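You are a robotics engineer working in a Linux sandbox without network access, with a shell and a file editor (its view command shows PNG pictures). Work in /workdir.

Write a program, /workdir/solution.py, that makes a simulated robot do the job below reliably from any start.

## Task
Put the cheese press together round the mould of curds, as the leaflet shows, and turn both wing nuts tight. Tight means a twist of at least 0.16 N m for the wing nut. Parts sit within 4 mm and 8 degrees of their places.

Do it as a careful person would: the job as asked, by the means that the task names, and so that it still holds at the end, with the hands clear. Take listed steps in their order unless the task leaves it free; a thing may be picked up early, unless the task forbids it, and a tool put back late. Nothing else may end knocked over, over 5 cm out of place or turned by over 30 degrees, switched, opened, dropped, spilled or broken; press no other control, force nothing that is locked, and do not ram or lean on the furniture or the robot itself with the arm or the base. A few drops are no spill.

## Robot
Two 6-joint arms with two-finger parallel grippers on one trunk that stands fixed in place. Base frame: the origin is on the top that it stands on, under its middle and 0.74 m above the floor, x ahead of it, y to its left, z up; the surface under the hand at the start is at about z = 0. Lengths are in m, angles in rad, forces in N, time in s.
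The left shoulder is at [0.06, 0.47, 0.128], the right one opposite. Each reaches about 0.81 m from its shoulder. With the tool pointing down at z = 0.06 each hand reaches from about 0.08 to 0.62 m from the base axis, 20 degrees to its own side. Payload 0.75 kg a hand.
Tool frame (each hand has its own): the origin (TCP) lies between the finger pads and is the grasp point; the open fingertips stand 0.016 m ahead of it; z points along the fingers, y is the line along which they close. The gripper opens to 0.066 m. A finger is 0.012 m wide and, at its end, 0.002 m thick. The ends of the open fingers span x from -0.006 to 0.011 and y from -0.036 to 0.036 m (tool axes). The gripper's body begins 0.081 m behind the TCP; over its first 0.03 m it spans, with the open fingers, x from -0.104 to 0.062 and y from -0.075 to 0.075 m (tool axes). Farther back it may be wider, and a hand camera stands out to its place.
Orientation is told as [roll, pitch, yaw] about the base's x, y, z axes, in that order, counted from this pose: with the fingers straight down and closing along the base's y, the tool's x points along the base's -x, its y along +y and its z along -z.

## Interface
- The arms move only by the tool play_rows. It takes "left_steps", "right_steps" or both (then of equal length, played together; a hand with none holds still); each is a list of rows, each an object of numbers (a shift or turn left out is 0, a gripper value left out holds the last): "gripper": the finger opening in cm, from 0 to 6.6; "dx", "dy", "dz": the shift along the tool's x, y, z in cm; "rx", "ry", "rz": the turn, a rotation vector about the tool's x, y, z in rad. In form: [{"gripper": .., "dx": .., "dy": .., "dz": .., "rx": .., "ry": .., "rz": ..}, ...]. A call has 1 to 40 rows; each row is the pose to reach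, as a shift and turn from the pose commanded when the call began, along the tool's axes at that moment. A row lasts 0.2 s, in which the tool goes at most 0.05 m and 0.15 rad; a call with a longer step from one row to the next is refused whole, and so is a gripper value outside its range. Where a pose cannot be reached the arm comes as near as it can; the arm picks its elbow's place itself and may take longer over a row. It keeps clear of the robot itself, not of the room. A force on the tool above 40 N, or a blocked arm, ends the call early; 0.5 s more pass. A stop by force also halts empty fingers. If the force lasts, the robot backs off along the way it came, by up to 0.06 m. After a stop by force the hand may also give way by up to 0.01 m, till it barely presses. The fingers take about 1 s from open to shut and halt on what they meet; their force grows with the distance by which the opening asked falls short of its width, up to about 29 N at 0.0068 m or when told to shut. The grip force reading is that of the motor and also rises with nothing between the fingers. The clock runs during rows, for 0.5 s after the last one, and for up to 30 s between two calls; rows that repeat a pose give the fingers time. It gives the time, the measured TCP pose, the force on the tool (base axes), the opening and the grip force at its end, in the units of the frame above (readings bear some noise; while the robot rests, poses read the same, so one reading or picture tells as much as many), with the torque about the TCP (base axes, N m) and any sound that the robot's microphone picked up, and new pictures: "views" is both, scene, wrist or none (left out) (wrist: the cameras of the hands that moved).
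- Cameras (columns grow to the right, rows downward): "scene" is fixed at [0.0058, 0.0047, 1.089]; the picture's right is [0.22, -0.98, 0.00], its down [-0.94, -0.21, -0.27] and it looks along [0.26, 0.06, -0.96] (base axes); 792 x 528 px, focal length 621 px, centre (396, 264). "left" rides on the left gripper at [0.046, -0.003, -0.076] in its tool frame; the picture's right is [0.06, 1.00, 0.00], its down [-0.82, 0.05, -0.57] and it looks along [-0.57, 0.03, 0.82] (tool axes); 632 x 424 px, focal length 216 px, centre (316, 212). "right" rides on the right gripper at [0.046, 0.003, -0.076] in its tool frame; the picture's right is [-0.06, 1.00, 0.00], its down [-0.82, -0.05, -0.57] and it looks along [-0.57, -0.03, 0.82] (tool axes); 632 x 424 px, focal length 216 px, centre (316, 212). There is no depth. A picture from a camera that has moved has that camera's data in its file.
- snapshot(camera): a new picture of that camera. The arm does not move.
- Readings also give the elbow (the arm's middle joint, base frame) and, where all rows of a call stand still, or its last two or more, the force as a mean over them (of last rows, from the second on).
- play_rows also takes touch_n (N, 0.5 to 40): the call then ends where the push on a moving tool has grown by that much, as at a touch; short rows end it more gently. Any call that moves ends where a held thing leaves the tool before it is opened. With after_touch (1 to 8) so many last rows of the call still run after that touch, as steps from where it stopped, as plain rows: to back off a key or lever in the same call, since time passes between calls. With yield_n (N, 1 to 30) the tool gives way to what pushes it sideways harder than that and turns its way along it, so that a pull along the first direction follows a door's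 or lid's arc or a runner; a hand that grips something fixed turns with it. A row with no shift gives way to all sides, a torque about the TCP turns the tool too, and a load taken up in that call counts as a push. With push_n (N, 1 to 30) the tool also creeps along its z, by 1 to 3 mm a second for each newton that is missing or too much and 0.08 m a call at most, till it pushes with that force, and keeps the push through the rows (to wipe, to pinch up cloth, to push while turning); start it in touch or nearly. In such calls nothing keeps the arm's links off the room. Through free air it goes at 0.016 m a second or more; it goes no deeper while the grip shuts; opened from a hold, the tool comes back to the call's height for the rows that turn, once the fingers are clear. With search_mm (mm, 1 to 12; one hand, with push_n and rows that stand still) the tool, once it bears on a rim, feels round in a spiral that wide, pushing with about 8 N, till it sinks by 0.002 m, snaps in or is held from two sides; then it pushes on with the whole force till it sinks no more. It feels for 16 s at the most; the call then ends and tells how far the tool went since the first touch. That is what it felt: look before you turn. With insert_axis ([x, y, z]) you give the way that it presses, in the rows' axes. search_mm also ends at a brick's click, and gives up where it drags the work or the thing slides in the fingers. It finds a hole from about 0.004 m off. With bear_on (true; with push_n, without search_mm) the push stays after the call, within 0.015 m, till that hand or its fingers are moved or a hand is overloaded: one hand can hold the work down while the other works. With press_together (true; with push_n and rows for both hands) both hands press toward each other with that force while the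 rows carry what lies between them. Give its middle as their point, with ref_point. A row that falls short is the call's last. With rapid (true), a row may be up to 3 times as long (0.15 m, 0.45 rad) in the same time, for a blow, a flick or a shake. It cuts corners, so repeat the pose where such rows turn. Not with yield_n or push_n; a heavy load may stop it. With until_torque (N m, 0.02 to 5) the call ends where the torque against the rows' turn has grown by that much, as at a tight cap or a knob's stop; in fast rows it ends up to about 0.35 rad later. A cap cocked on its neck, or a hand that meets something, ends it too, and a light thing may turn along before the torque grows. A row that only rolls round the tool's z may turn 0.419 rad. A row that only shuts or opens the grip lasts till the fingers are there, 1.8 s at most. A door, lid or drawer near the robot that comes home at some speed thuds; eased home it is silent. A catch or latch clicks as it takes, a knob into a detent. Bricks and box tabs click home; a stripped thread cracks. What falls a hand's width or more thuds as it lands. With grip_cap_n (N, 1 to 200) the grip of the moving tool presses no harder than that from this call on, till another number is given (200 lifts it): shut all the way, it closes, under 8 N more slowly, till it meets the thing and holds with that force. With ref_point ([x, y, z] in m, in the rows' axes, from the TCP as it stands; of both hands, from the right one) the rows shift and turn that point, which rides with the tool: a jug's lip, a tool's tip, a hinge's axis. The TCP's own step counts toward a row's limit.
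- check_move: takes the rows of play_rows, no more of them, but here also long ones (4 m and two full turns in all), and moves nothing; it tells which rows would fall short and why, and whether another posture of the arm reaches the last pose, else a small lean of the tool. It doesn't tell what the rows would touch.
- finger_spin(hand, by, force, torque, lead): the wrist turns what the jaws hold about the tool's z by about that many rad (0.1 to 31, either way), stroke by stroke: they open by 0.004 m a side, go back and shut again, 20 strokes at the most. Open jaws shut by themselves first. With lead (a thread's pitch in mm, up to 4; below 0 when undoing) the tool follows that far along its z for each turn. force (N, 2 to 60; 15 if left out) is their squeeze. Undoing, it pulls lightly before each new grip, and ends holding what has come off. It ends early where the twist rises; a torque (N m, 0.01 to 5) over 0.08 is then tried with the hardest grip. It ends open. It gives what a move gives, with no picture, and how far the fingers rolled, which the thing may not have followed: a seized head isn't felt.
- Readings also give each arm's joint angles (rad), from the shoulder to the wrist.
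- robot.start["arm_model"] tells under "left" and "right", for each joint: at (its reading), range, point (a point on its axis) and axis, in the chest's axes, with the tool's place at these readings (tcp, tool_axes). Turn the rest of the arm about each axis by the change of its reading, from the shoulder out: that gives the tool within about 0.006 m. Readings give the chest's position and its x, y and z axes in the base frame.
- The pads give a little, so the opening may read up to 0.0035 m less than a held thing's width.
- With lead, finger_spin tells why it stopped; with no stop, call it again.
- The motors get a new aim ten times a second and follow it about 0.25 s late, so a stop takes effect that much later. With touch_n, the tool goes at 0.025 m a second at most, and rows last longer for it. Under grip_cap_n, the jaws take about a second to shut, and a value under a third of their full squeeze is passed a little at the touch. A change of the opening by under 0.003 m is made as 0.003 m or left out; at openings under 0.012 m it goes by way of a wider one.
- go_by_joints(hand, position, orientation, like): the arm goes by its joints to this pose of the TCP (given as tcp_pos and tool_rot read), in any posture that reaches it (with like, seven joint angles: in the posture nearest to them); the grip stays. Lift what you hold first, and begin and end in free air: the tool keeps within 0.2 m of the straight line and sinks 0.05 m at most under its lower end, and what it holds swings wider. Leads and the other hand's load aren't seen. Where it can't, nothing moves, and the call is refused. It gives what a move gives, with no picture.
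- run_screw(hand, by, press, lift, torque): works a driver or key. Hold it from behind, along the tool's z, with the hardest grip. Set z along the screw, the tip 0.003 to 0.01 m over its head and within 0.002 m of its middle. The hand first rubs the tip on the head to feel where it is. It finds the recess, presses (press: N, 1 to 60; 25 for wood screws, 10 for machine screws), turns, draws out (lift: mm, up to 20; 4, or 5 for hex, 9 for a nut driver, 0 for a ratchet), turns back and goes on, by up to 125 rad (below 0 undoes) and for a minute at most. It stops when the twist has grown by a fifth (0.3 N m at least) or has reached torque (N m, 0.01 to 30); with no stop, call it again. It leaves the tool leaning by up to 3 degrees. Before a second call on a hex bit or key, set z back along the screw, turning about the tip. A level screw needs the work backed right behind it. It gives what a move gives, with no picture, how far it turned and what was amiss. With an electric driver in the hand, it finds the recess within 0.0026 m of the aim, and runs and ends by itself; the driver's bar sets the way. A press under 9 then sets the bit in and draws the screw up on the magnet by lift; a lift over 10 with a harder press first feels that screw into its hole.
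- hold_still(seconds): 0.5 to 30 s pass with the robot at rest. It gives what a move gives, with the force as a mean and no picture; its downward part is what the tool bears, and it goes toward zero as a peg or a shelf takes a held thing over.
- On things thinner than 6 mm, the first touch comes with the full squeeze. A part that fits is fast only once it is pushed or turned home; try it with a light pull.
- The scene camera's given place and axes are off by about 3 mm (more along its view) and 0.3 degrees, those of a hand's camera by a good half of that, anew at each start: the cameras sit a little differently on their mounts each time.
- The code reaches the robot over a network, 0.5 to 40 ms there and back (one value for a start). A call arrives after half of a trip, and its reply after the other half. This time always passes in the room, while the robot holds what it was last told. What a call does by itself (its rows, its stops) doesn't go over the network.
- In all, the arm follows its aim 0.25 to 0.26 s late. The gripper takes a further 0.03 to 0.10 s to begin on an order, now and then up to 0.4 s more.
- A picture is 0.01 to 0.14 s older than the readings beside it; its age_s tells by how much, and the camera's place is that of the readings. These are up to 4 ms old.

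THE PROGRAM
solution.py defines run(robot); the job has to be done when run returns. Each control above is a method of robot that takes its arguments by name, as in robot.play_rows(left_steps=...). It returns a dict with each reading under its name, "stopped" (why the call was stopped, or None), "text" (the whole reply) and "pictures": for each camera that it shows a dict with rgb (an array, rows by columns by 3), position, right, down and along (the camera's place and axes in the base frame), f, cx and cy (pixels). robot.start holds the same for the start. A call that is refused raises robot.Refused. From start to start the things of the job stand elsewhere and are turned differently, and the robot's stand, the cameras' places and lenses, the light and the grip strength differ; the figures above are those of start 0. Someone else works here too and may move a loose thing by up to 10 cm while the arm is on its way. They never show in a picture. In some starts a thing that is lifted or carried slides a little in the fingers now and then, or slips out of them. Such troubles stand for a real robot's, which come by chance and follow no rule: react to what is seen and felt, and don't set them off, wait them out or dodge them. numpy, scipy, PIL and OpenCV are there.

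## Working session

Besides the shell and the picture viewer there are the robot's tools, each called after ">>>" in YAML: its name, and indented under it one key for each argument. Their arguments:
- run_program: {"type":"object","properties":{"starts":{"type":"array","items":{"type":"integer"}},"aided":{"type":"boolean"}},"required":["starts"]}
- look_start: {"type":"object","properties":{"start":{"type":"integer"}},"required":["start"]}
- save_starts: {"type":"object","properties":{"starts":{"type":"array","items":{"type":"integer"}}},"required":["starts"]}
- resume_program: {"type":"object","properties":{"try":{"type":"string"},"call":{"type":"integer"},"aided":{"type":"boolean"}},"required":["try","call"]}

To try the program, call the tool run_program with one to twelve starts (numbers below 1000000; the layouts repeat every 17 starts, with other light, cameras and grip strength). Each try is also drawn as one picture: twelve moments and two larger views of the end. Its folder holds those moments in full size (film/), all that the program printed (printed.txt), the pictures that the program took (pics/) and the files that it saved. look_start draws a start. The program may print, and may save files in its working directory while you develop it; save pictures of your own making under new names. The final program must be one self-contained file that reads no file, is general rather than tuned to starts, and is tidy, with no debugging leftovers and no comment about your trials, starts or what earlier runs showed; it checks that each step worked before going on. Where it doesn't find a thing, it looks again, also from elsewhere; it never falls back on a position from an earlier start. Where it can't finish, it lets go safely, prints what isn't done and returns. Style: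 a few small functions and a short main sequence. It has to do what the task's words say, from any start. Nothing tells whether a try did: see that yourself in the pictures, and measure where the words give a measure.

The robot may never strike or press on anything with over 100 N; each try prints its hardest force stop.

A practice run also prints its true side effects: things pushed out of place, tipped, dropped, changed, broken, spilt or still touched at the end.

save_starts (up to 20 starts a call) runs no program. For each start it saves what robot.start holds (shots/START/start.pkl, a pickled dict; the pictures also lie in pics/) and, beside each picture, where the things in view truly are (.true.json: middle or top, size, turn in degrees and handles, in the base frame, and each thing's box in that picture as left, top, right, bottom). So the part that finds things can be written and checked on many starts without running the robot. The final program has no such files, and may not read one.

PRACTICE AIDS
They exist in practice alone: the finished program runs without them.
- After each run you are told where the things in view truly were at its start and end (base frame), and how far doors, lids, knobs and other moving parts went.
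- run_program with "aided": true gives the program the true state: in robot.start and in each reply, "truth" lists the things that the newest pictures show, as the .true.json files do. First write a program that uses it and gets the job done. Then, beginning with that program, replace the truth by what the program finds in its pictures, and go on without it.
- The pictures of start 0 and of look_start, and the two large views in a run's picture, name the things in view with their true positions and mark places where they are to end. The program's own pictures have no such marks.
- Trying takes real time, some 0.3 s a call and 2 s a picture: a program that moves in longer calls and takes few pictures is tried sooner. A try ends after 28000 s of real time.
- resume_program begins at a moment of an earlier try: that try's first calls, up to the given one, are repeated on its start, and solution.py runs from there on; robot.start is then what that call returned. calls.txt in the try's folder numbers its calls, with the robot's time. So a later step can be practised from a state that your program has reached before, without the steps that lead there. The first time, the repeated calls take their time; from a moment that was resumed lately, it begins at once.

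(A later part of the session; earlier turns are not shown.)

```bash
cd /workdir && cat src/d_arm.py src/e_room.py
```

```text
# ---------------------------------------------------------------- the arms

UPPER_ARM, FOREARM, HAND = np.array([0.0596, 0.3]), 0.3, 0.1997
JOINT_RANGE = np.array([[-3.0, -1.75, 0.5, -2.6, 0.2, -3.0], [3.0, 1.19, 3.0, 2.6, 2.12, 3.0]])
BIG_JOINTS = np.array([1, 1, 1, 0, 0, 0])
OPEN, SHUT = 0.066, 0.8 * MM
PARKED = (0, 0.22, 0.28, 0, 0, 0)
# What calibration finds for an arm, and how far each is expected to lie from its usual value:
# joint offsets, sag of three joints, shift and tilt of the arm's foot, shift and turn of the camera.
USUAL = np.zeros(20)
UNUSUAL = np.r_[0.025, 0.01, 0.01, 0.05, 0.025, 0.05, [0.001] * 3, [2.5 * MM] * 3, [0.005] * 2, [0.8 * MM] * 3, [0.003] * 3]


def read_turn(angles):
    roll, pitch, yaw = angles
    return turn(Z * yaw) @ turn(Y * pitch) @ turn(X * roll) @ DOWN


def turn_angles(R):
    R = R @ DOWN
    return [float(a) for a in (np.arctan2(R[2, 1], R[2, 2]), -np.arcsin(R[2, 0]), np.arctan2(R[1, 0], R[0, 0]))]


class Arm:
    """One arm: its kinematics as calibrated, its camera, and moves that allow for joint friction."""

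    def __init__(self, robot, side):
        self.robot, self.side = robot, side
        self.sign = 1 if side == "left" else -1
        self.senses = np.array([-self.sign, 1, 1, -self.sign, 1, -self.sign])
        start = robot.start
        self.shoulder = np.array(start["arm_model"][side]["point"][1]) + Z * start["chest position"][2]
        self.lens = start["pictures"][side]
        self.table = View(self.lens).table
        self.other, self.held, self.grasp = None, None, None
        self.edges, self.twists = np.zeros((2, 6)), []
        self.take(start)
        self.aim = self.q.copy()
        self.camera = inv(self.forward(self.q)) @ camera_pose(self.lens)
        self.tune(USUAL)

    def tune(self, values):
        self.offset, self.sag, shift, tilt, camera = np.split(values, [6, 9, 12, 14])
        self.foot = pose(self.shoulder + shift, turn([*tilt, 0])) @ pose(-self.shoulder)
        self.mount = moved(self.camera, camera[:3], camera[3:])

    # kinematics

    def forward(self, q):
        R = turn(Z * q[0])
        elbow = self.shoulder + R @ turn(Y * q[1]) @ [UPPER_ARM[0], 0, UPPER_ARM[1]]
        R = R @ turn(Y * (q[1] + q[2]))
        wrist = elbow + FOREARM * R[:, 2]
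        R = R @ turn(Z * q[3]) @ turn(Y * q[4]) @ turn(Z * q[5])
        return pose(wrist + HAND * R[:, 2], R)

    def slopes(self, q):
        T = self.forward(q)
        return np.array([change(T, self.forward(q + step)) for step in 1e-5 * np.eye(6)]).T / 1e-5

    def inverse(self, T):
        """The elbow-up joint angles for a pose; beyond its reach the elbow comes out straight."""
        wrist = T[:3, 3] - HAND * T[:3, 2] - self.shoulder
        upper, kink = norm(UPPER_ARM), np.arctan2(*UPPER_ARM)
        bend = np.arccos(np.clip((wrist @ wrist - upper ** 2 - FOREARM ** 2) / (2 * upper * FOREARM), -1, 1))
        rise = np.arctan2(norm(wrist[:2]), wrist[2]) - np.arctan2(FOREARM * np.sin(bend), upper + FOREARM * np.cos(bend))
        R = turn(-Y * (rise + bend)) @ turn(-Z * bearing(wrist)) @ T[:3, :3]
        return np.array([bearing(wrist), rise - kink, bend + kink, np.arctan2(R[1, 2], R[0, 2]),
                         np.arccos(np.clip(R[2, 2], -1, 1)), np.arctan2(R[2, 1], -R[2, 0])])

    def weights(self, q):
        """The torque that weight puts on the shoulder, the elbow and the wrist."""
        upper = UPPER_ARM @ [np.cos(q[1]), np.sin(q[1])]
        fore, hand = FOREARM * np.sin(q[1] + q[2]), HAND * np.sin(q[1] + q[2] + q[4])
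        return 9.81 * np.cumsum([0.34 * hand, 1.32 * fore, 2.1 * upper])[::-1]

    def error(self, q):
        """How far the true joint angles lie from the readings: fixed offsets and sag under weight."""
        return self.offset + np.insert(self.sag * self.weights(q), [0, 2, 3], 0)

    def trail(self, q):
        """How far each joint comes to rest from its aim on average, and how far friction adds to that."""
        shoulder, elbow, wrist = self.weights(q)
        return (np.array([0, 2.7 * shoulder, 2.1 * elbow, 0, 4 * wrist, 0]) * 1e-3,
                np.array([5, 1.5 + 1.6 * abs(shoulder), 2 + 1.8 * abs(elbow), 1.5, 1.5, 2.5]) * 1e-3)

    def solve(self, T):
        """The readings at which the hand truly has pose T."""
        true = self.inverse(inv(self.foot) @ T)
        return true - self.error(true - self.error(true))

    def strain(self, T):
        """How awkward a pose is for this arm: small where it is easy, infinite where it is out of reach."""
        q = self.solve(T)
        room = np.minimum(q - JOINT_RANGE[0], JOINT_RANGE[1] - q)
        return np.inf if room.min() < 0 else float((0.12 / (room + 0.1)).sum() + 0.03 * q[5] ** 2)

    def reaches(self, T):
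        return self.strain(T) < np.inf

    def body(self, T, gap, loaded=True):
        """Points on the forearm, the hand and, if loaded, what it holds."""
        finger = FINGER_SKIN + Y * gap / 2
        points = [HAND_SKIN, finger, finger * [1, -1, 1]]
        if self.held and loaded:
            points.append(apply(self.grasp, self.held.skin))
        q, wrist = self.inverse(T), T[:3, 3] - HAND * T[:3, 2]
        back = turn(Z * q[0]) @ turn(Y * (q[1] + q[2])) @ -Z
        return np.vstack([apply(T, np.vstack(points)), wrist - 0.045 * Z + np.outer(np.arange(0, FOREARM, 0.02), back)])

    def hand_at(self, q):
        return self.foot @ self.forward(q + self.error(q))

    @property
    def hand(self):
        return self.hand_at(self.q)

    def stance(self, T):
        """A hand pose as bearing, distance and height from the arm's foot, heading, bank and tilt."""
        out = T[:3, 3] - self.shoulder
        R = turn(-Z * bearing(out)) @ T[:3, :3] @ DOWN
        return np.array([bearing(out), norm(out[:2]), T[2, 3], np.arctan2(-R[0, 1], R[1, 1]),
                         np.arcsin(np.clip(R[2, 1], -1, 1)), np.arctan2(R[2, 0], R[2, 2])])

    def posed(self, stance):
        towards, distance, height, heading, bank, tilt = stance
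        position = [*self.shoulder[:2] + distance * turn(Z * towards)[:2, 0], height]
        return pose(position, turn(Z * (towards + heading)) @ turn(X * bank) @ turn(-Y * tilt) @ DOWN)

    def sweep(self, A, B):
        """The poses after A up to B, along an arc round the arm's foot."""
        a, b = self.stance(A), self.stance(B)
        n = int(np.ceil(max(norm((b - a)[:3] * [max(a[1], b[1]), 1, 1]) / 0.03, abs(b - a)[[0, 3, 4, 5]].sum() / 0.11, 1)))
        return [self.posed(a + (b - a) * k / n) for k in range(1, n + 1)]

    # readings and pictures

    def take(self, reply):
        """Takes in the readings; the joint angles are sharpened by the pose, which has other noise."""
        side = self.side
        T = pose(reply[side + "_tcp_pos"], read_turn(reply[side + "_tool_rot"]))
        self.joints = list(reply[side + "_joint angles"])
        q = np.delete(self.joints, 2) * self.senses
        weight = 1 / np.repeat([0.15 * MM, 1.2e-3, 0.5e-3], [3, 3, 6])
        slopes = np.vstack([self.slopes(q), np.eye(6)]) * weight[:, None]
        self.q = q + np.linalg.lstsq(slopes, np.r_[change(self.forward(q), T), [0] * 6] * weight)[0]
        self.gap = reply[side + "_finger_gap"]
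        self.force, self.torque = np.array(reply[side + "_ft_force"]), np.array(reply[side + "_torque"])

    def fingers(self, hand):
        return [(shape, hand @ pose(Y * side * self.gap / 2)) for side, shape in FINGERS.items()]

    def picture(self):
        return self.robot.snapshot(camera=self.side)["pictures"][self.side]

    def hiders(self, hand):
        """What of the robot stands in the camera's way: these fingers and the other hand."""
        return [*self.fingers(hand), *self.other.fingers(self.other.hand), (HAND_SHAPE, self.other.hand)]

    def look(self):
        return View(self.picture(), self.hand @ self.mount, self.hiders(self.hand), self.table)

    # calibration

    def find_mount(self, pictures):
        """Corrects the camera's place on the hand by where the open fingertips show."""
        tips = [finger(side, 11, OPEN / MM) for side in (1, -1)]
        spread = [3 * MM] * 3 + [0.2 * DEG] * 3
        fits = [refine([View(p, self.camera, table=self.table)], [Fit(tips, np.eye(4), spread)], reaches=(12, 8, 4, 2.5, 2))
                for p in pictures]
        shift = np.median([change(np.eye(4), fit.T) for fit in fits], axis=0)
        self.camera = inv(moved(np.eye(4), shift[:3], shift[3:])) @ self.camera
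        self.tune(USUAL)

    # moves

    def reset(self, T):
        """Goes to T through free air by the joints, which makes the robot's aim known."""
        aim = self.solve(T)
        goal = self.forward(aim)
        self.take(self.robot.go_by_joints(hand=self.side, position=goal[:3, 3].tolist(),
                                          orientation=turn_angles(goal[:3, :3]), like=self.joints))
        self.aim = aim

    def spaced(self, aims):
        """These joint aims, with more between those that lie farther apart than a row can go."""
        rows = [self.aim]
        for aim in aims:
            step, rolls = change(self.forward(rows[-1]), self.forward(aim)), np.array_equal(aim[:5], rows[-1][:5])
            size = abs(aim[5] - rows[-1][5]) / 0.36 if rolls else max(norm(step[:3]) / 0.045, norm(step[3:]) / 0.14)
            rows += list(np.linspace(rows[-1], aim, int(size) + 2)[1:])
        return rows[1:]

    def play(self, aims, gap=None):
        """Plays rows through the given joint aims."""
        aims = self.spaced(aims)
        for first in range(0, len(aims), 40):
            back, rows = inv(self.forward(self.aim)), []
            for aim in aims[first:first + 40]:
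                step = back @ self.forward(aim)
                values = np.r_[step[:3, 3] * 100, turn_vector(step[:3, :3])].tolist()
                rows.append(dict(zip(("dx", "dy", "dz", "rx", "ry", "rz"), values)))
                if gap is not None:
                    rows[-1]["gripper"] = float(gap * 100)
            reply = self.robot.play_rows(**{self.side + "_steps": rows})
            self.take(reply)
            self.aim = aim
            if reply["stopped"]:
                self.aim = self.q.copy()
                raise Setback("the %s arm was %s" % (self.side, reply["stopped"]))

    def follow(self, poses, gap=None):
        """Moves the hand through true poses, aiming each joint ahead by as much as it trails."""
        last, aims = self.q, []
        sag, friction = self.trail(last)
        lag = np.clip((self.aim + sag - last) / friction, -1, 1)
        for T in poses:
            q = self.solve(T)
            sag, friction = self.trail(q)
            lag = np.clip(lag + (q - last) / 0.003, -1, 1)
            aims.append(q - sag + lag * friction)
            last = q
        self.play(aims, gap)
        self.edges = np.zeros((2, 6))

    def go(self, T, step=0.02):
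        self.follow(between(self.hand, T, step))

    def nudge(self, shift):
        """Moves the aim on from where it is, whatever the hand has made of it."""
        T = self.forward(self.aim)
        self.play([self.inverse(P) for P in between(T, moved(T, shift))])

    def steer(self, T):
        """One small step to pose T.  Each big joint that is off is aimed past its friction; what the
        joints then fall short by goes into edges, one row for each way of turning."""
        goal, before = self.solve(T), self.q
        sag, friction = self.trail(goal)
        way = np.sign(goal - before) * (abs(goal - before) > 0.8e-3) * BIG_JOINTS
        share = np.array([1 + way, 1 - way]) / 2
        self.play([goal - sag + way * friction + (share * self.edges).sum(0)])
        short = (goal - self.q) * np.where(BIG_JOINTS, 0.6 * abs(way), 0.35)
        stuck = abs(way) * ((self.q - before) * way < 0.5e-3) > 0
        short[stuck] = (way * np.maximum(abs(short), 1.5e-3))[stuck]
        self.edges = np.clip(self.edges + np.ceil(share) * short, -0.014, 0.014)

    def miss(self, T):
        """How far the held part, or else the hand, lies from where it would be with the hand at T."""
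        point = self.grasp[:3, 3] if self.held else np.zeros(3)
        return apply(T, point) - apply(self.hand, point)

    def settle(self, T, within, tries=10):
        """Steers the hand till it is that near to pose T (twice that in height)."""
        for _ in range(tries):
            if norm(self.miss(T) * [1, 1, 0.5]) < within and norm(change(self.hand, T)[3:]) < 0.4 * DEG + 5 * within:
                break
            self.steer(T)
        say("   settle", _, self.miss(T) * 1e3, level=2)

    def sink(self, T, step):
        """Lowers the hand straight to pose T, unless it comes to bear on something; tells the height left."""
        left = lowest = -self.miss(T)[2]
        pressed, edges, free = 0, self.edges, None
        while left > 0.6 * MM and pressed < min(left, 5 * MM):
            self.steer(moved(T, Z * max(left - step, -0.5 * MM)))
            left, pressed = -self.miss(T)[2], pressed + 0.6 * step
            say("   sink", self.miss(T) * 1e3, "pressed %.1f" % (pressed * 1e3), self.force, level=2)
            if left < lowest - 0.4 * step:
                lowest, pressed, edges = left, 0, self.edges
            if free is None or not pressed:
                free = self.force[2]
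            elif self.force[2] > free + 7:
                break
        self.edges = edges
        return left

    def roll(self, angle):
        """Turns the wrist alone, to that reading."""
        self.play([np.r_[self.aim[:5], angle]])

    def set_gap(self, gap):
        self.play([self.aim], gap)
        self.play([self.aim] * 2)

    def relax(self):
        """Takes off what the arm presses or pulls with."""
        self.play([self.q - self.trail(self.q)[0] + self.edges.mean(0)])


# ---------------------------------------------------------------- the table and what stands on it

class Part:
    """One part of the press.  Once it is fitted, seat is its pose on the base."""

    def __init__(self, kind, T):
        self.kind, self.T, self.origin, self.seat, self.checked = kind, T, T, None, False
        self.shape = SHAPES[kind]
        self.skin = skin(self.shape, 0.012)
        self.size = np.ptp(self.skin, axis=0).max()

    def adopted(self, seen):
        """Its pose as seen; a round part keeps the turn about its axis that it had."""
        if self.kind not in ROUND:
            return seen
        return moved(self.T, seen[:3, 3] - self.T[:3, 3], np.cross(self.T[:3, 2], seen[:3, 2]))


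def joined(parts, origin):
    """Fitted parts as one shape, about an origin on the base."""
    return [Solid(apply(inv(origin) @ part.seat, solid.corners) / MM, solid.colour, solid.flat)
            for part in parts for solid in part.shape]


def outlines(shape, T):
    """Each solid as an upright prism with a rounded rectangle under it: place, turn, half sides, radius, bottom, top."""
    for solid in shape:
        if not solid.flat:
            corners = apply(T, solid.corners).astype(np.float32)
            (x, y), (a, b), angle = cv2.minAreaRect(corners[:, :2].copy())
            centre, radius = cv2.minEnclosingCircle(corners[:, :2].copy())
            round_one = np.pi * radius ** 2 < a * b
            plan = (*centre, 0, 0, 0, radius) if round_one else (x, y, angle * DEG, a / 2, b / 2, 0)
            yield *plan, corners[:, 2].min(), corners[:, 2].max()


class Obstacles:
    """Things to keep clear of, among them the table and an arm that stands still."""

    def __init__(self, things, table=True, arm=None):
        self.table, self.arm = table, arm and KDTree(arm.body(arm.hand, arm.gap))
        self.prisms = np.array([prism for shape, T in things for prism in outlines(shape, T)], np.float32)

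    def distance(self, points):
        low, high = points.min(0), points.max(0)
        x, y, _, a, b, radius, _, top = self.prisms.T
        span = np.hypot(a, b) + radius + 0.04
        near = (x + span > low[0]) & (x - span < high[0]) & (y + span > low[1]) & (y - span < high[1]) & (top + 0.04 > low[2])
        x, y, angle, a, b, radius, bottom, top = self.prisms[near].T
        px, py, pz = points.astype(np.float32).T[..., None]
        cos, sin = np.cos(angle), np.sin(angle)
        u, v = abs((px - x) * cos + (py - y) * sin) - a, abs((py - y) * cos - (px - x) * sin) - b
        aside = np.hypot(u.clip(0), v.clip(0)) - radius
        to_arm = self.arm.query(points[::4], distance_upper_bound=0.08)[0].min() - 0.035 if self.arm else 1
        apart = np.maximum(aside, np.maximum(pz - top, bottom - pz))
        return min(apart.min(initial=0.04), to_arm, low[2] if self.table else 1)


class Room:
    """The arms, the parts and the fixed things, and ways for the arms between them."""

    def __init__(self, robot):
        self.robot, self.arms = robot, [Arm(robot, side) for side in ("left", "right")]
        self.arms[1].other, self.arms[0].other = self.arms
        self.parts, self.base, self.home = [], None, None
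        self.scene, self.scene_error = None, np.eye(4)
        self.begun, self.failed = None, []
        self.fixed = [(CAMERA_POST, np.eye(4))] + [(ARM_FOOT, pose([*arm.shoulder[:2], 0])) for arm in self.arms]
        self.random = np.random.default_rng(0)

    def things(self, *skip):
        """The parts as shapes and poses, a held one where it is now."""
        for arm in self.arms:
            if arm.held:
                arm.held.T = arm.hand @ arm.grasp
        return [(part.shape, part.T) for part in self.parts if part not in skip]

    def obstacles(self, arm):
        return Obstacles(self.fixed + self.things(arm.held), arm=arm.other)

    def fitted(self):
        return [part for part in self.parts if part.seat is not None]

    def loose(self, kind):
        return [part for part in self.parts if part.kind == kind and part.seat is None]

    def move_base(self, T):
        for part in self.fitted():
            part.T = T @ part.seat

    def route(self, arm, A, B, gap, tries=150):
        """Poses from A to B that keep the arm and its load clear of everything, or None."""
        if direct := self.short_route(arm, A, B, gap, tries):
            return direct
        home = arm.posed([*PARKED[:4], *arm.stance(A)[4:]] if arm.held else PARKED)
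        second = self.short_route(arm, home, B, gap, tries)
        first = second and self.short_route(arm, A, home, gap, tries)
        return first and first + second

    def short_route(self, arm, A, B, gap, tries):
        obstacles = self.obstacles(arm)
        ends = [(T, 0.7 * obstacles.distance(arm.body(T, gap)) - 2 * MM) for T in (A, B)]

        def clear(T):
            needed = min(margin, *(room + 0.2 * norm(T[:3, 3] - end[:3, 3]) for end, room in ends))
            return obstacles.distance(arm.body(T, gap)) >= needed

        for margin, count in ((0.025, 20), (0.015, tries)):
            for stops in itertools.islice(self.detours(arm, arm.stance(A), arm.stance(B)), count):
                legs = [arm.sweep(P, Q) for P, Q in zip([A] + stops, stops + [B])]
                poses = [T for leg in legs for T in leg + leg[-1:]]
                if (all(map(clear, poses[::-3])) and all(map(arm.reaches, poses)) and all(map(clear, poses))
                        and abs(np.diff([arm.solve(T) for T in [A] + poses], axis=0)).max() < 0.4):
                    return poses
        return None

    def detours(self, arm, a, b):
        """Stops to try on the way between two stances: none, then ever higher ones, then any."""
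        def raised(stance, height, scatter):
            stance = stance + scatter * self.random.normal(size=6) * [0.2, 0.07, 0, 0.7, 0, 0 if arm.held else 0.3]
            stance[1:3] = max(stance[1], 0.2), max(stance[2], height)
            while stance[1] > 0.3 and not arm.reaches(arm.posed(stance)):
                stance[1] -= 0.02
            return arm.posed(stance)

        yield []
        for height in np.arange(0.08, 0.36, 0.04):
            yield [raised(a, height, 0), raised(b, height, 0)]
        while True:
            height = self.random.uniform(0.1, 0.34)
            yield [raised(stance, height, self.random.integers(2)) for stance in (a, a, b, b)][self.random.integers(2):]

    def travel(self, arm, T, gap=None):
        poses = self.route(arm, arm.hand, T, max(arm.gap, gap or 0), 400)
        if poses is None:
            raise Setback("there is no clear way for the %s arm" % arm.side)
        arm.follow(poses, gap)

    def travel_to_any(self, arm, options):
        """Takes an empty hand to the first of these poses that has a clear way; tells whether there was one."""
        for T in options:
            poses = self.route(arm, arm.hand, T, OPEN, 40)
            if poses:
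                arm.follow(poses, OPEN)
                return True
        return False

    def park(self, arm):
        if norm(arm.hand[:3, 3] - arm.posed(PARKED)[:3, 3]) > 0.03:
            self.travel(arm, arm.posed(PARKED), OPEN)
```

```bash
cd /workdir && cat src/f_calibrate.py src/g_survey.py
```

```text
# ---------------------------------------------------------------- calibration

class Calibration:
    """Finds how both arms differ from their readings, and where the base stands, from views of it."""

    def __init__(self, arms, base):
        self.arms, self.first, self.views = arms, base, []
        self.spread = np.r_[6 * MM, 6 * MM, 1 * DEG, UNUSUAL, UNUSUAL]
        self.values = np.zeros(len(self.spread))

    def add(self, arm, view, fit):
        floor = np.diag(np.repeat([0.25 * MM, 0.12 * DEG], 3) ** 2)
        weight = np.linalg.cholesky(inv(inv(fit.information + np.eye(6)) + floor)).T
        self.views.append((arm, arm.q, view.T, fit.T, weight))
        fitted = least_squares(self.misses, self.values, max_nfev=8)
        self.values = fitted.x
        return self.adopt(self.values)

    def adopt(self, values):
        base, *tunings = np.split(values * self.spread, [3, 3 + len(USUAL)])
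        for arm, tuning in zip(self.arms, tunings):
            arm.tune(USUAL + tuning)
        return moved(self.first, [*base[:2], 0], Z * base[2])

    def misses(self, values):
        base, misses = self.adopt(values), [values]
        for arm, q, camera, seen, weight in self.views:
            miss = weight @ change(seen, camera @ inv(arm.hand_at(q) @ arm.mount) @ base)
            misses.append(miss / (1 + miss @ miss / 60) ** 0.25)
        return np.concatenate(misses)


def base_views(room, arm):
    """Endless, widely differing hand poses from which the arm's camera sees the whole base."""
    obstacles, middle = room.obstacles(arm), room.base.T[:3, 3]
        for _ in range(3000):
            stance = arm.stance(pose(middle + room.random.uniform([-0.22, -0.05, 0.2], [0.1, 0.27, 0.3]) * [1, arm.sign, 1]))
            stance[3:] = (0, 1.3, 0, -1.3)[n % 4] + room.random.uniform(-0.6, 0.6), *room.random.uniform([-0.3, -0.1], [0.3, 0.8])
            T = arm.posed(stance)
            x, y, depth = apply(inv(T @ arm.mount), middle + 0.05 * Z)
            if (abs(x) < 0.5 * depth and -0.65 * depth < y < -0.15 * depth and arm.strain(T) < 1.6
                    and obstacles.distance(arm.body(T, OPEN)) >= 0.039):
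                yield T
                break


def calibrate(room):
    """Learns both arms' errors by looking at the base from all round."""
    calibration = Calibration(room.arms, room.base.T)
    for arm in room.arms:
        good = 0
        for T in itertools.islice(base_views(room, arm), 24):
            room.travel(arm, T)
            view, spread, others = arm.look(), [0.02] * 3 + [0.1] * 3, room.things(room.base)
            fit = locate(view, BASE, room.base.T, spread, 40 if good < 3 else 12, others)
            fit = locate(view, BASE, fit.T, spread, 0, others)
            if fit.support > 0.62 and fit.count > 120:
                room.move_base(calibration.add(arm, view, fit))
                good += 1
            if good == 10:
                break
        if good < 5:
            raise Setback("the %s arm could not be calibrated" % arm.side)
        room.park(arm)


# ---------------------------------------------------------------- finding the parts

# Each part's main colour and the height at which it shows (mm); the gauge is known by its holder.
LOOKS = {
    "base": ("wood", 30), "bar": ("wood", 20), "mould": ("white", 60), "dish": ("blue", 15),
    "tray": ("tin", 5), "follower": ("wood", 12), "gauge": ("dark wood", 12), "block": ("dark wood", 30),
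    "spring": ("red", 22), "collar": ("brass", 8), "nut": ("steel", 10),
}
CELL = 0.003
TABLE = np.moveaxis(np.mgrid[-0.12:0.66:CELL, -0.6:0.6:CELL, 0:1][..., 0], 0, -1)
ON_TABLE = np.array([5 * MM, 5 * MM, 1 * MM, 0.25 * DEG, 0.25 * DEG, 7 * DEG])
# The ways in which a part may rest on the table, if not just upright.
LYING = pose([0, 0.011, 0.0078], turn(X * np.pi / 2))
RESTS = {
    "gauge": [pose([0, 0.026, 0.002])],
    "spring": [np.eye(4), pose([0, 0.015, 0.0095], turn(X * np.pi / 2))],
    "nut": [LYING, np.eye(4)],
}
PAIRS = ("spring", "collar", "nut")


def from_above(view, colour, height):
    """How well each spot of a grid over the table, at that height, matches a colour."""
    pixels, depth = view.project(TABLE + height * Z)
    return sample(view.likeness(colour), pixels) * view.shows(pixels) * (depth > 0.05) * (depth < 0.0025 * view.f)


def guesses(view, kind, shape, count=8):
    """For the spots where a part's plan stands out most from the table, its poses there, the best first."""
    colour, height = LOOKS[kind]
    like, table = (from_above(view, name, height * MM).astype(np.float32) for name in (colour, "table"))
    poses, scores = [], []
    for rest in RESTS.get(kind, [np.eye(4)]):
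        for yaw in range(0, 1 if kind in ROUND and lean(rest) == 0 else 360, 12):
            poses.append(upright([0, 0, 0], yaw * DEG) @ rest)
            plan = np.zeros((101, 101), np.float32)
            for solid in shape:
                if solid.colour == colour:
                    cv2.fillConvexPoly(plan, cv2.convexHull(np.int32(apply(poses[-1], solid.corners)[:, 1::-1] / CELL + 50.5)), 1)
            rim = cv2.dilate(plan, np.ones((11, 11))) - cv2.dilate(plan, np.ones((3, 3)))
            contrast = cv2.filter2D(like, -1, plan / plan.sum() - rim / rim.sum())
            scores.append(contrast * (0.1 + cv2.filter2D(table, -1, rim / rim.sum())))
    scores = np.dstack(scores)
    best = scores.max(2)
    peaks = np.argwhere((best == cv2.dilate(best, np.ones((13, 13)))) & (best > 0.03))
    return [[moved(poses[n], TABLE[i, j]) for n in np.argsort(-scores[i, j])]
            for i, j in sorted(peaks, key=lambda ij: -best[tuple(ij)])[:count]]


def silhouette(view, shape, T):
    """A mask of the pixels that a shape covers, leaving out what stands high on it."""
    mask = np.zeros(view.size[::-1], np.uint8)
    for solid in shape:
        pixels, depth = view.project(apply(T, solid.corners))
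        if depth.min() > 0.02 and solid.corners[:, 2].min() < 0.03:
            cv2.fillConvexPoly(mask, cv2.convexHull(np.rint(pixels * 8).astype(np.int32)), 1, shift=3)
    return mask


def standing_out(view, shape, T, colour, others=()):
    """From 0 to 1, how well a shape shows in that colour, unhidden by others and with table round it."""
    mask, depth = silhouette(view, shape, T), view.project(T[:3, 3])[1]
    width = int(np.clip(0.006 * view.f / depth, 2, 12))
    near, far = (cv2.dilate(mask, cv2.getStructuringElement(cv2.MORPH_ELLIPSE, (k * width + 1,) * 2)) for k in (2, 4))
    inside, around = (np.argwhere(area)[::1 + area.sum() // 700] for area in (mask > 0, far > near))
    if min(len(inside), len(around)) < 12:
        return 0.0
    shown = (view.cast(inside[:, ::-1], others)[0] > depth - 0.02).mean()
    free = np.isinf(view.cast(around[:, ::-1], others)[0]) * (1 - view.likeness("black")[tuple(around.T)])
    table = (view.likeness("table")[tuple(around.T)] * free).sum() / max(free.sum(), 0.6 * len(around))
    return shown * (view.likeness(colour)[tuple(inside.T)].mean() * table) ** 0.5


def is_gone(view, part):
    """Whether a view shows mostly bare table where a part was, and right beside that."""
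    masks = [silhouette(view, part.shape, moved(part.T, shift)) > 0 for shift in [0 * Z, *ring(6, 0)[::4] * MM]]
    return all(mask.any() and view.likeness("table")[mask].mean() > 0.55 for mask in masks)


def sightings(room, view, kind):
    """Where a view shows a part of this kind on a free spot of the table, as (score, pose), the best first."""
    shape, colour, found = SHAPES[kind] + HOLDER * (kind == "gauge"), LOOKS[kind][0], []
    others = room.things() + [(CAMERA_POST[:1], np.eye(4))]
    taken = Obstacles([thing for thing in room.fixed + others if (thing[0], kind) != (HOLDER, "gauge")], table=False)
    for poses in guesses(view, kind, shape):
        if kind == "nut":
            poses.sort(key=lambda T: -standing_out(view, shape, T, colour))
        for T in poses[:10 if kind == "nut" else 3] if taken.distance(poses[0][None, :3, 3]) > 0 else []:
            reach = 0.012 * view.f / view.project(T[:3, 3])[1]
            fit = locate(view, shape, T, ON_TABLE, reach, others, slide=True)
            found.append((fit.support * fit.weakest * standing_out(view, shape, fit.T, colour, others), fit.T))
    return sorted(found, key=lambda sighting: -sighting[0])


def missing(room, kind):
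    return 1 + (kind in PAIRS) - sum(part.kind == kind for part in room.parts)


def notice(room, view, kind, least=0.1, ruled_out=()):
    """Adds the missing parts of a kind that a view shows, and returns them."""
    new = []
    for score, T in sightings(room, view, kind) if missing(room, kind) else []:
        apart = all(norm(T[:2, 3] - P[:2, 3]) > 0.035 for P in [*ruled_out, *(part.T for part in new)])
        if score > least and apart and missing(room, kind):
            new.append(Part(kind, T))
            room.parts.append(new[-1])
            note_seen(room, view, new[-1], score)
            if kind == "gauge":
                room.fixed = [thing for thing in room.fixed if thing[0] is not HOLDER] + [(HOLDER, T)]
    return new


def find_leaflet(view):
    """The middle of the leaflet's foot: where a leaning sheet fits best that is white inside and not round about."""
    def whiteness(points):
        pixels = view.project(places[:, None] + np.array(points) * MM)[0]
        return (sample(view.likeness("white"), pixels) * view.shows(pixels)).mean(1)

    places, across = TABLE[::2, ::2].reshape(-1, 3), range(-200, 201, 20)
    inside = whiteness([(z / 2, y, z) for z in (8, 20, 60, 120) for y in across])
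    outside = whiteness([(-10, y, 0) for y in across] + [(z / 2, y, z) for z in range(10, 130, 12) for y in (-225, 225)])
    return upright(places[(inside - outside).argmax()])


def overview(room):
    """The scene camera's view with both arms out of the way."""
    for arm in room.arms:
        room.park(arm)
    picture = room.robot.snapshot(camera="scene")["pictures"]["scene"]
    room.scene = View(picture, room.scene_error @ camera_pose(picture))
    return room.scene


def viewpoints(room, arm, point, rises, distances):
    """Clear hand poses from which the camera shows a point, from within these elevations and distances."""
    obstacles = room.obstacles(arm)
    for _ in range(4000):
        side, dip, roll, rise, distance = room.random.uniform(*np.c_[[-np.pi, np.pi], [0.2, 0.62], [-0.4, 0.4], rises, distances])
        R = turn(Z * side) @ turn(Y * (np.pi / 2 + rise)) @ turn(Z * (roll - np.pi / 2))
        T = pose(point - distance * R[:, 2], R @ turn(-X * dip)) @ inv(arm.mount)
        if arm.strain(T) < 2.2 and obstacles.distance(arm.body(T, OPEN)) >= 0.03:
            yield T


def close_look(room, point, distance):
    """A view of a point on the table, from as steeply above as an arm gets; None if neither gets there."""
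    arms = sorted(room.arms, key=lambda arm: norm(arm.shoulder - point))
    for rises, arm in itertools.product(((1.15, 1.55), (0.7, 1.15)), arms):
        room.park(arm.other)
        poses = itertools.islice(viewpoints(room, arm, point, rises, (distance, distance + 0.06)), 8)
        if room.travel_to_any(arm, sorted(poses, key=arm.strain)):
            return arm.look()
    return None


def pin_down(room, view, part):
    """Corrects the place of a part on the table by a near view; tells whether it showed well.

    A lying nut may have rolled onto one of its wings; that is left out of its pose.
    """
    yaws = np.array([0, -15, 15, -30, 30] if part.kind == "nut" else [0]) * DEG
    rolls = np.array([0, -15, 15] if part.kind == "nut" and lean(part.T) > 1 else [0]) * DEG
    fit, roll = max(((locate(view, part.shape, moved(part.T, spin=Z * yaw) @ upright(0, roll), ON_TABLE, 20, room.things(part)), roll)
                     for yaw in yaws for roll in rolls), key=lambda found: found[0].support)
    note("pick", None, view, part, fit)
    if fit.weakest > 0.42:
        step = change(part.T, part.adopted(fit.T @ upright(0, -roll)))
        part.T = moved(part.T, step[:3], Z * step[5])
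    return fit.weakest > 0.42


def inspect(room, part):
    """Finds a loose part anew from near by; returns what is found of its kind there."""
    view = close_look(room, part.T[:3, 3], 0.15 + 0.5 * part.size)
    room.parts.remove(part)
    found = notice(room, view, part.kind, 0.3 if part.kind in PAIRS else 0.2) if view else []
    for new in found:
        pin_down(room, view, new)
    return found


def find(room, kind):
    """The loose parts of a kind, each checked from near by; while one is missing, the whole table is searched."""
    ruled_out, places = [], list(itertools.product((0.02, 0.22, 0.42), (-0.4, -0.14, 0.14, 0.4)))
    for place in [None, None, *places, None]:
        for _ in range(3):
            for part in [part for part in room.loose(kind) if not part.checked]:
                found = inspect(room, part)
                ruled_out += [] if found else [part.T]
                for new in found:
                    new.checked = norm(new.T[:3, 3] - part.T[:3, 3]) < 0.04
        if not missing(room, kind):
            break
        if place is None:
            notice(room, overview(room), kind, 0.05, ruled_out)
        elif view := close_look(room, np.array([*place, 0]), 0.27):
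            notice(room, view, kind, 0.2)
    return room.loose(kind)


def find_press(room, view, T):
    """The pose of the base, with all that is fitted on it, in a view; it may have been moved from pose T."""
    press = joined(room.fitted(), np.eye(4))
    for reach, yaws in ((0, [0]), (90, range(-84, 91, 12))):
        fits = [locate(view, press, moved(T, spin=Z * yaw * DEG), ON_TABLE, reach, slide=True) for yaw in yaws]
        best = max(fits, key=lambda fit: fit.support * fit.weakest)
        say("   press in scene", mm(change(T, best.T)), "%.2f/%.2f" % (best.support, best.weakest), level=2)
        if best.weakest > 0.4:
            return levelled(best.T, 0)
    raise Setback("the base cannot be found")


def has_moved(A, B, slack=1):
    return norm(change(A, B)[[0, 1, 5]] / [4 * MM, 4 * MM, 2 * DEG]) > slack


def look_round(room):
    """Checks from above that all things are where they were, and finds those that are not."""
    view = overview(room)
    if room.base and has_moved(room.base.T, T := find_press(room, view, room.base.T)):
        room.move_base(T)
    for kind in LOOKS:
        for part in room.loose(kind):
            part.checked = False
            if is_gone(view, part):
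                room.parts.remove(part)
        notice(room, view, kind)


def survey(room):
    """Finds the leaflet and the base, and calibrates the arms and the scene camera on the base."""
    room.parts, room.base = [], None
    room.fixed = [thing for thing in room.fixed if thing[0] is not LEAFLET] + [(LEAFLET, find_leaflet(overview(room)))]
    look_round(room)
    if not (room.loose("base") or find(room, "base")):
        raise Setback("the base cannot be found")
    room.base, = room.loose("base")
    room.base.seat = np.eye(4)
    room.base.T = before = find_press(room, overview(room), room.base.T)
    calibrate(room)
    if has_moved(before, find_press(room, overview(room), before)):
        raise Setback("the base was moved while the arms were being calibrated")
    room.scene_error = room.base.T @ inv(before) @ room.scene_error
    room.parts, room.home = [room.base], room.base.T


def take_stock(room):
    """Finds all loose parts, so that none of them is run into."""
    look_round(room)
    for kind in LOOKS:
        find(room, kind)
```

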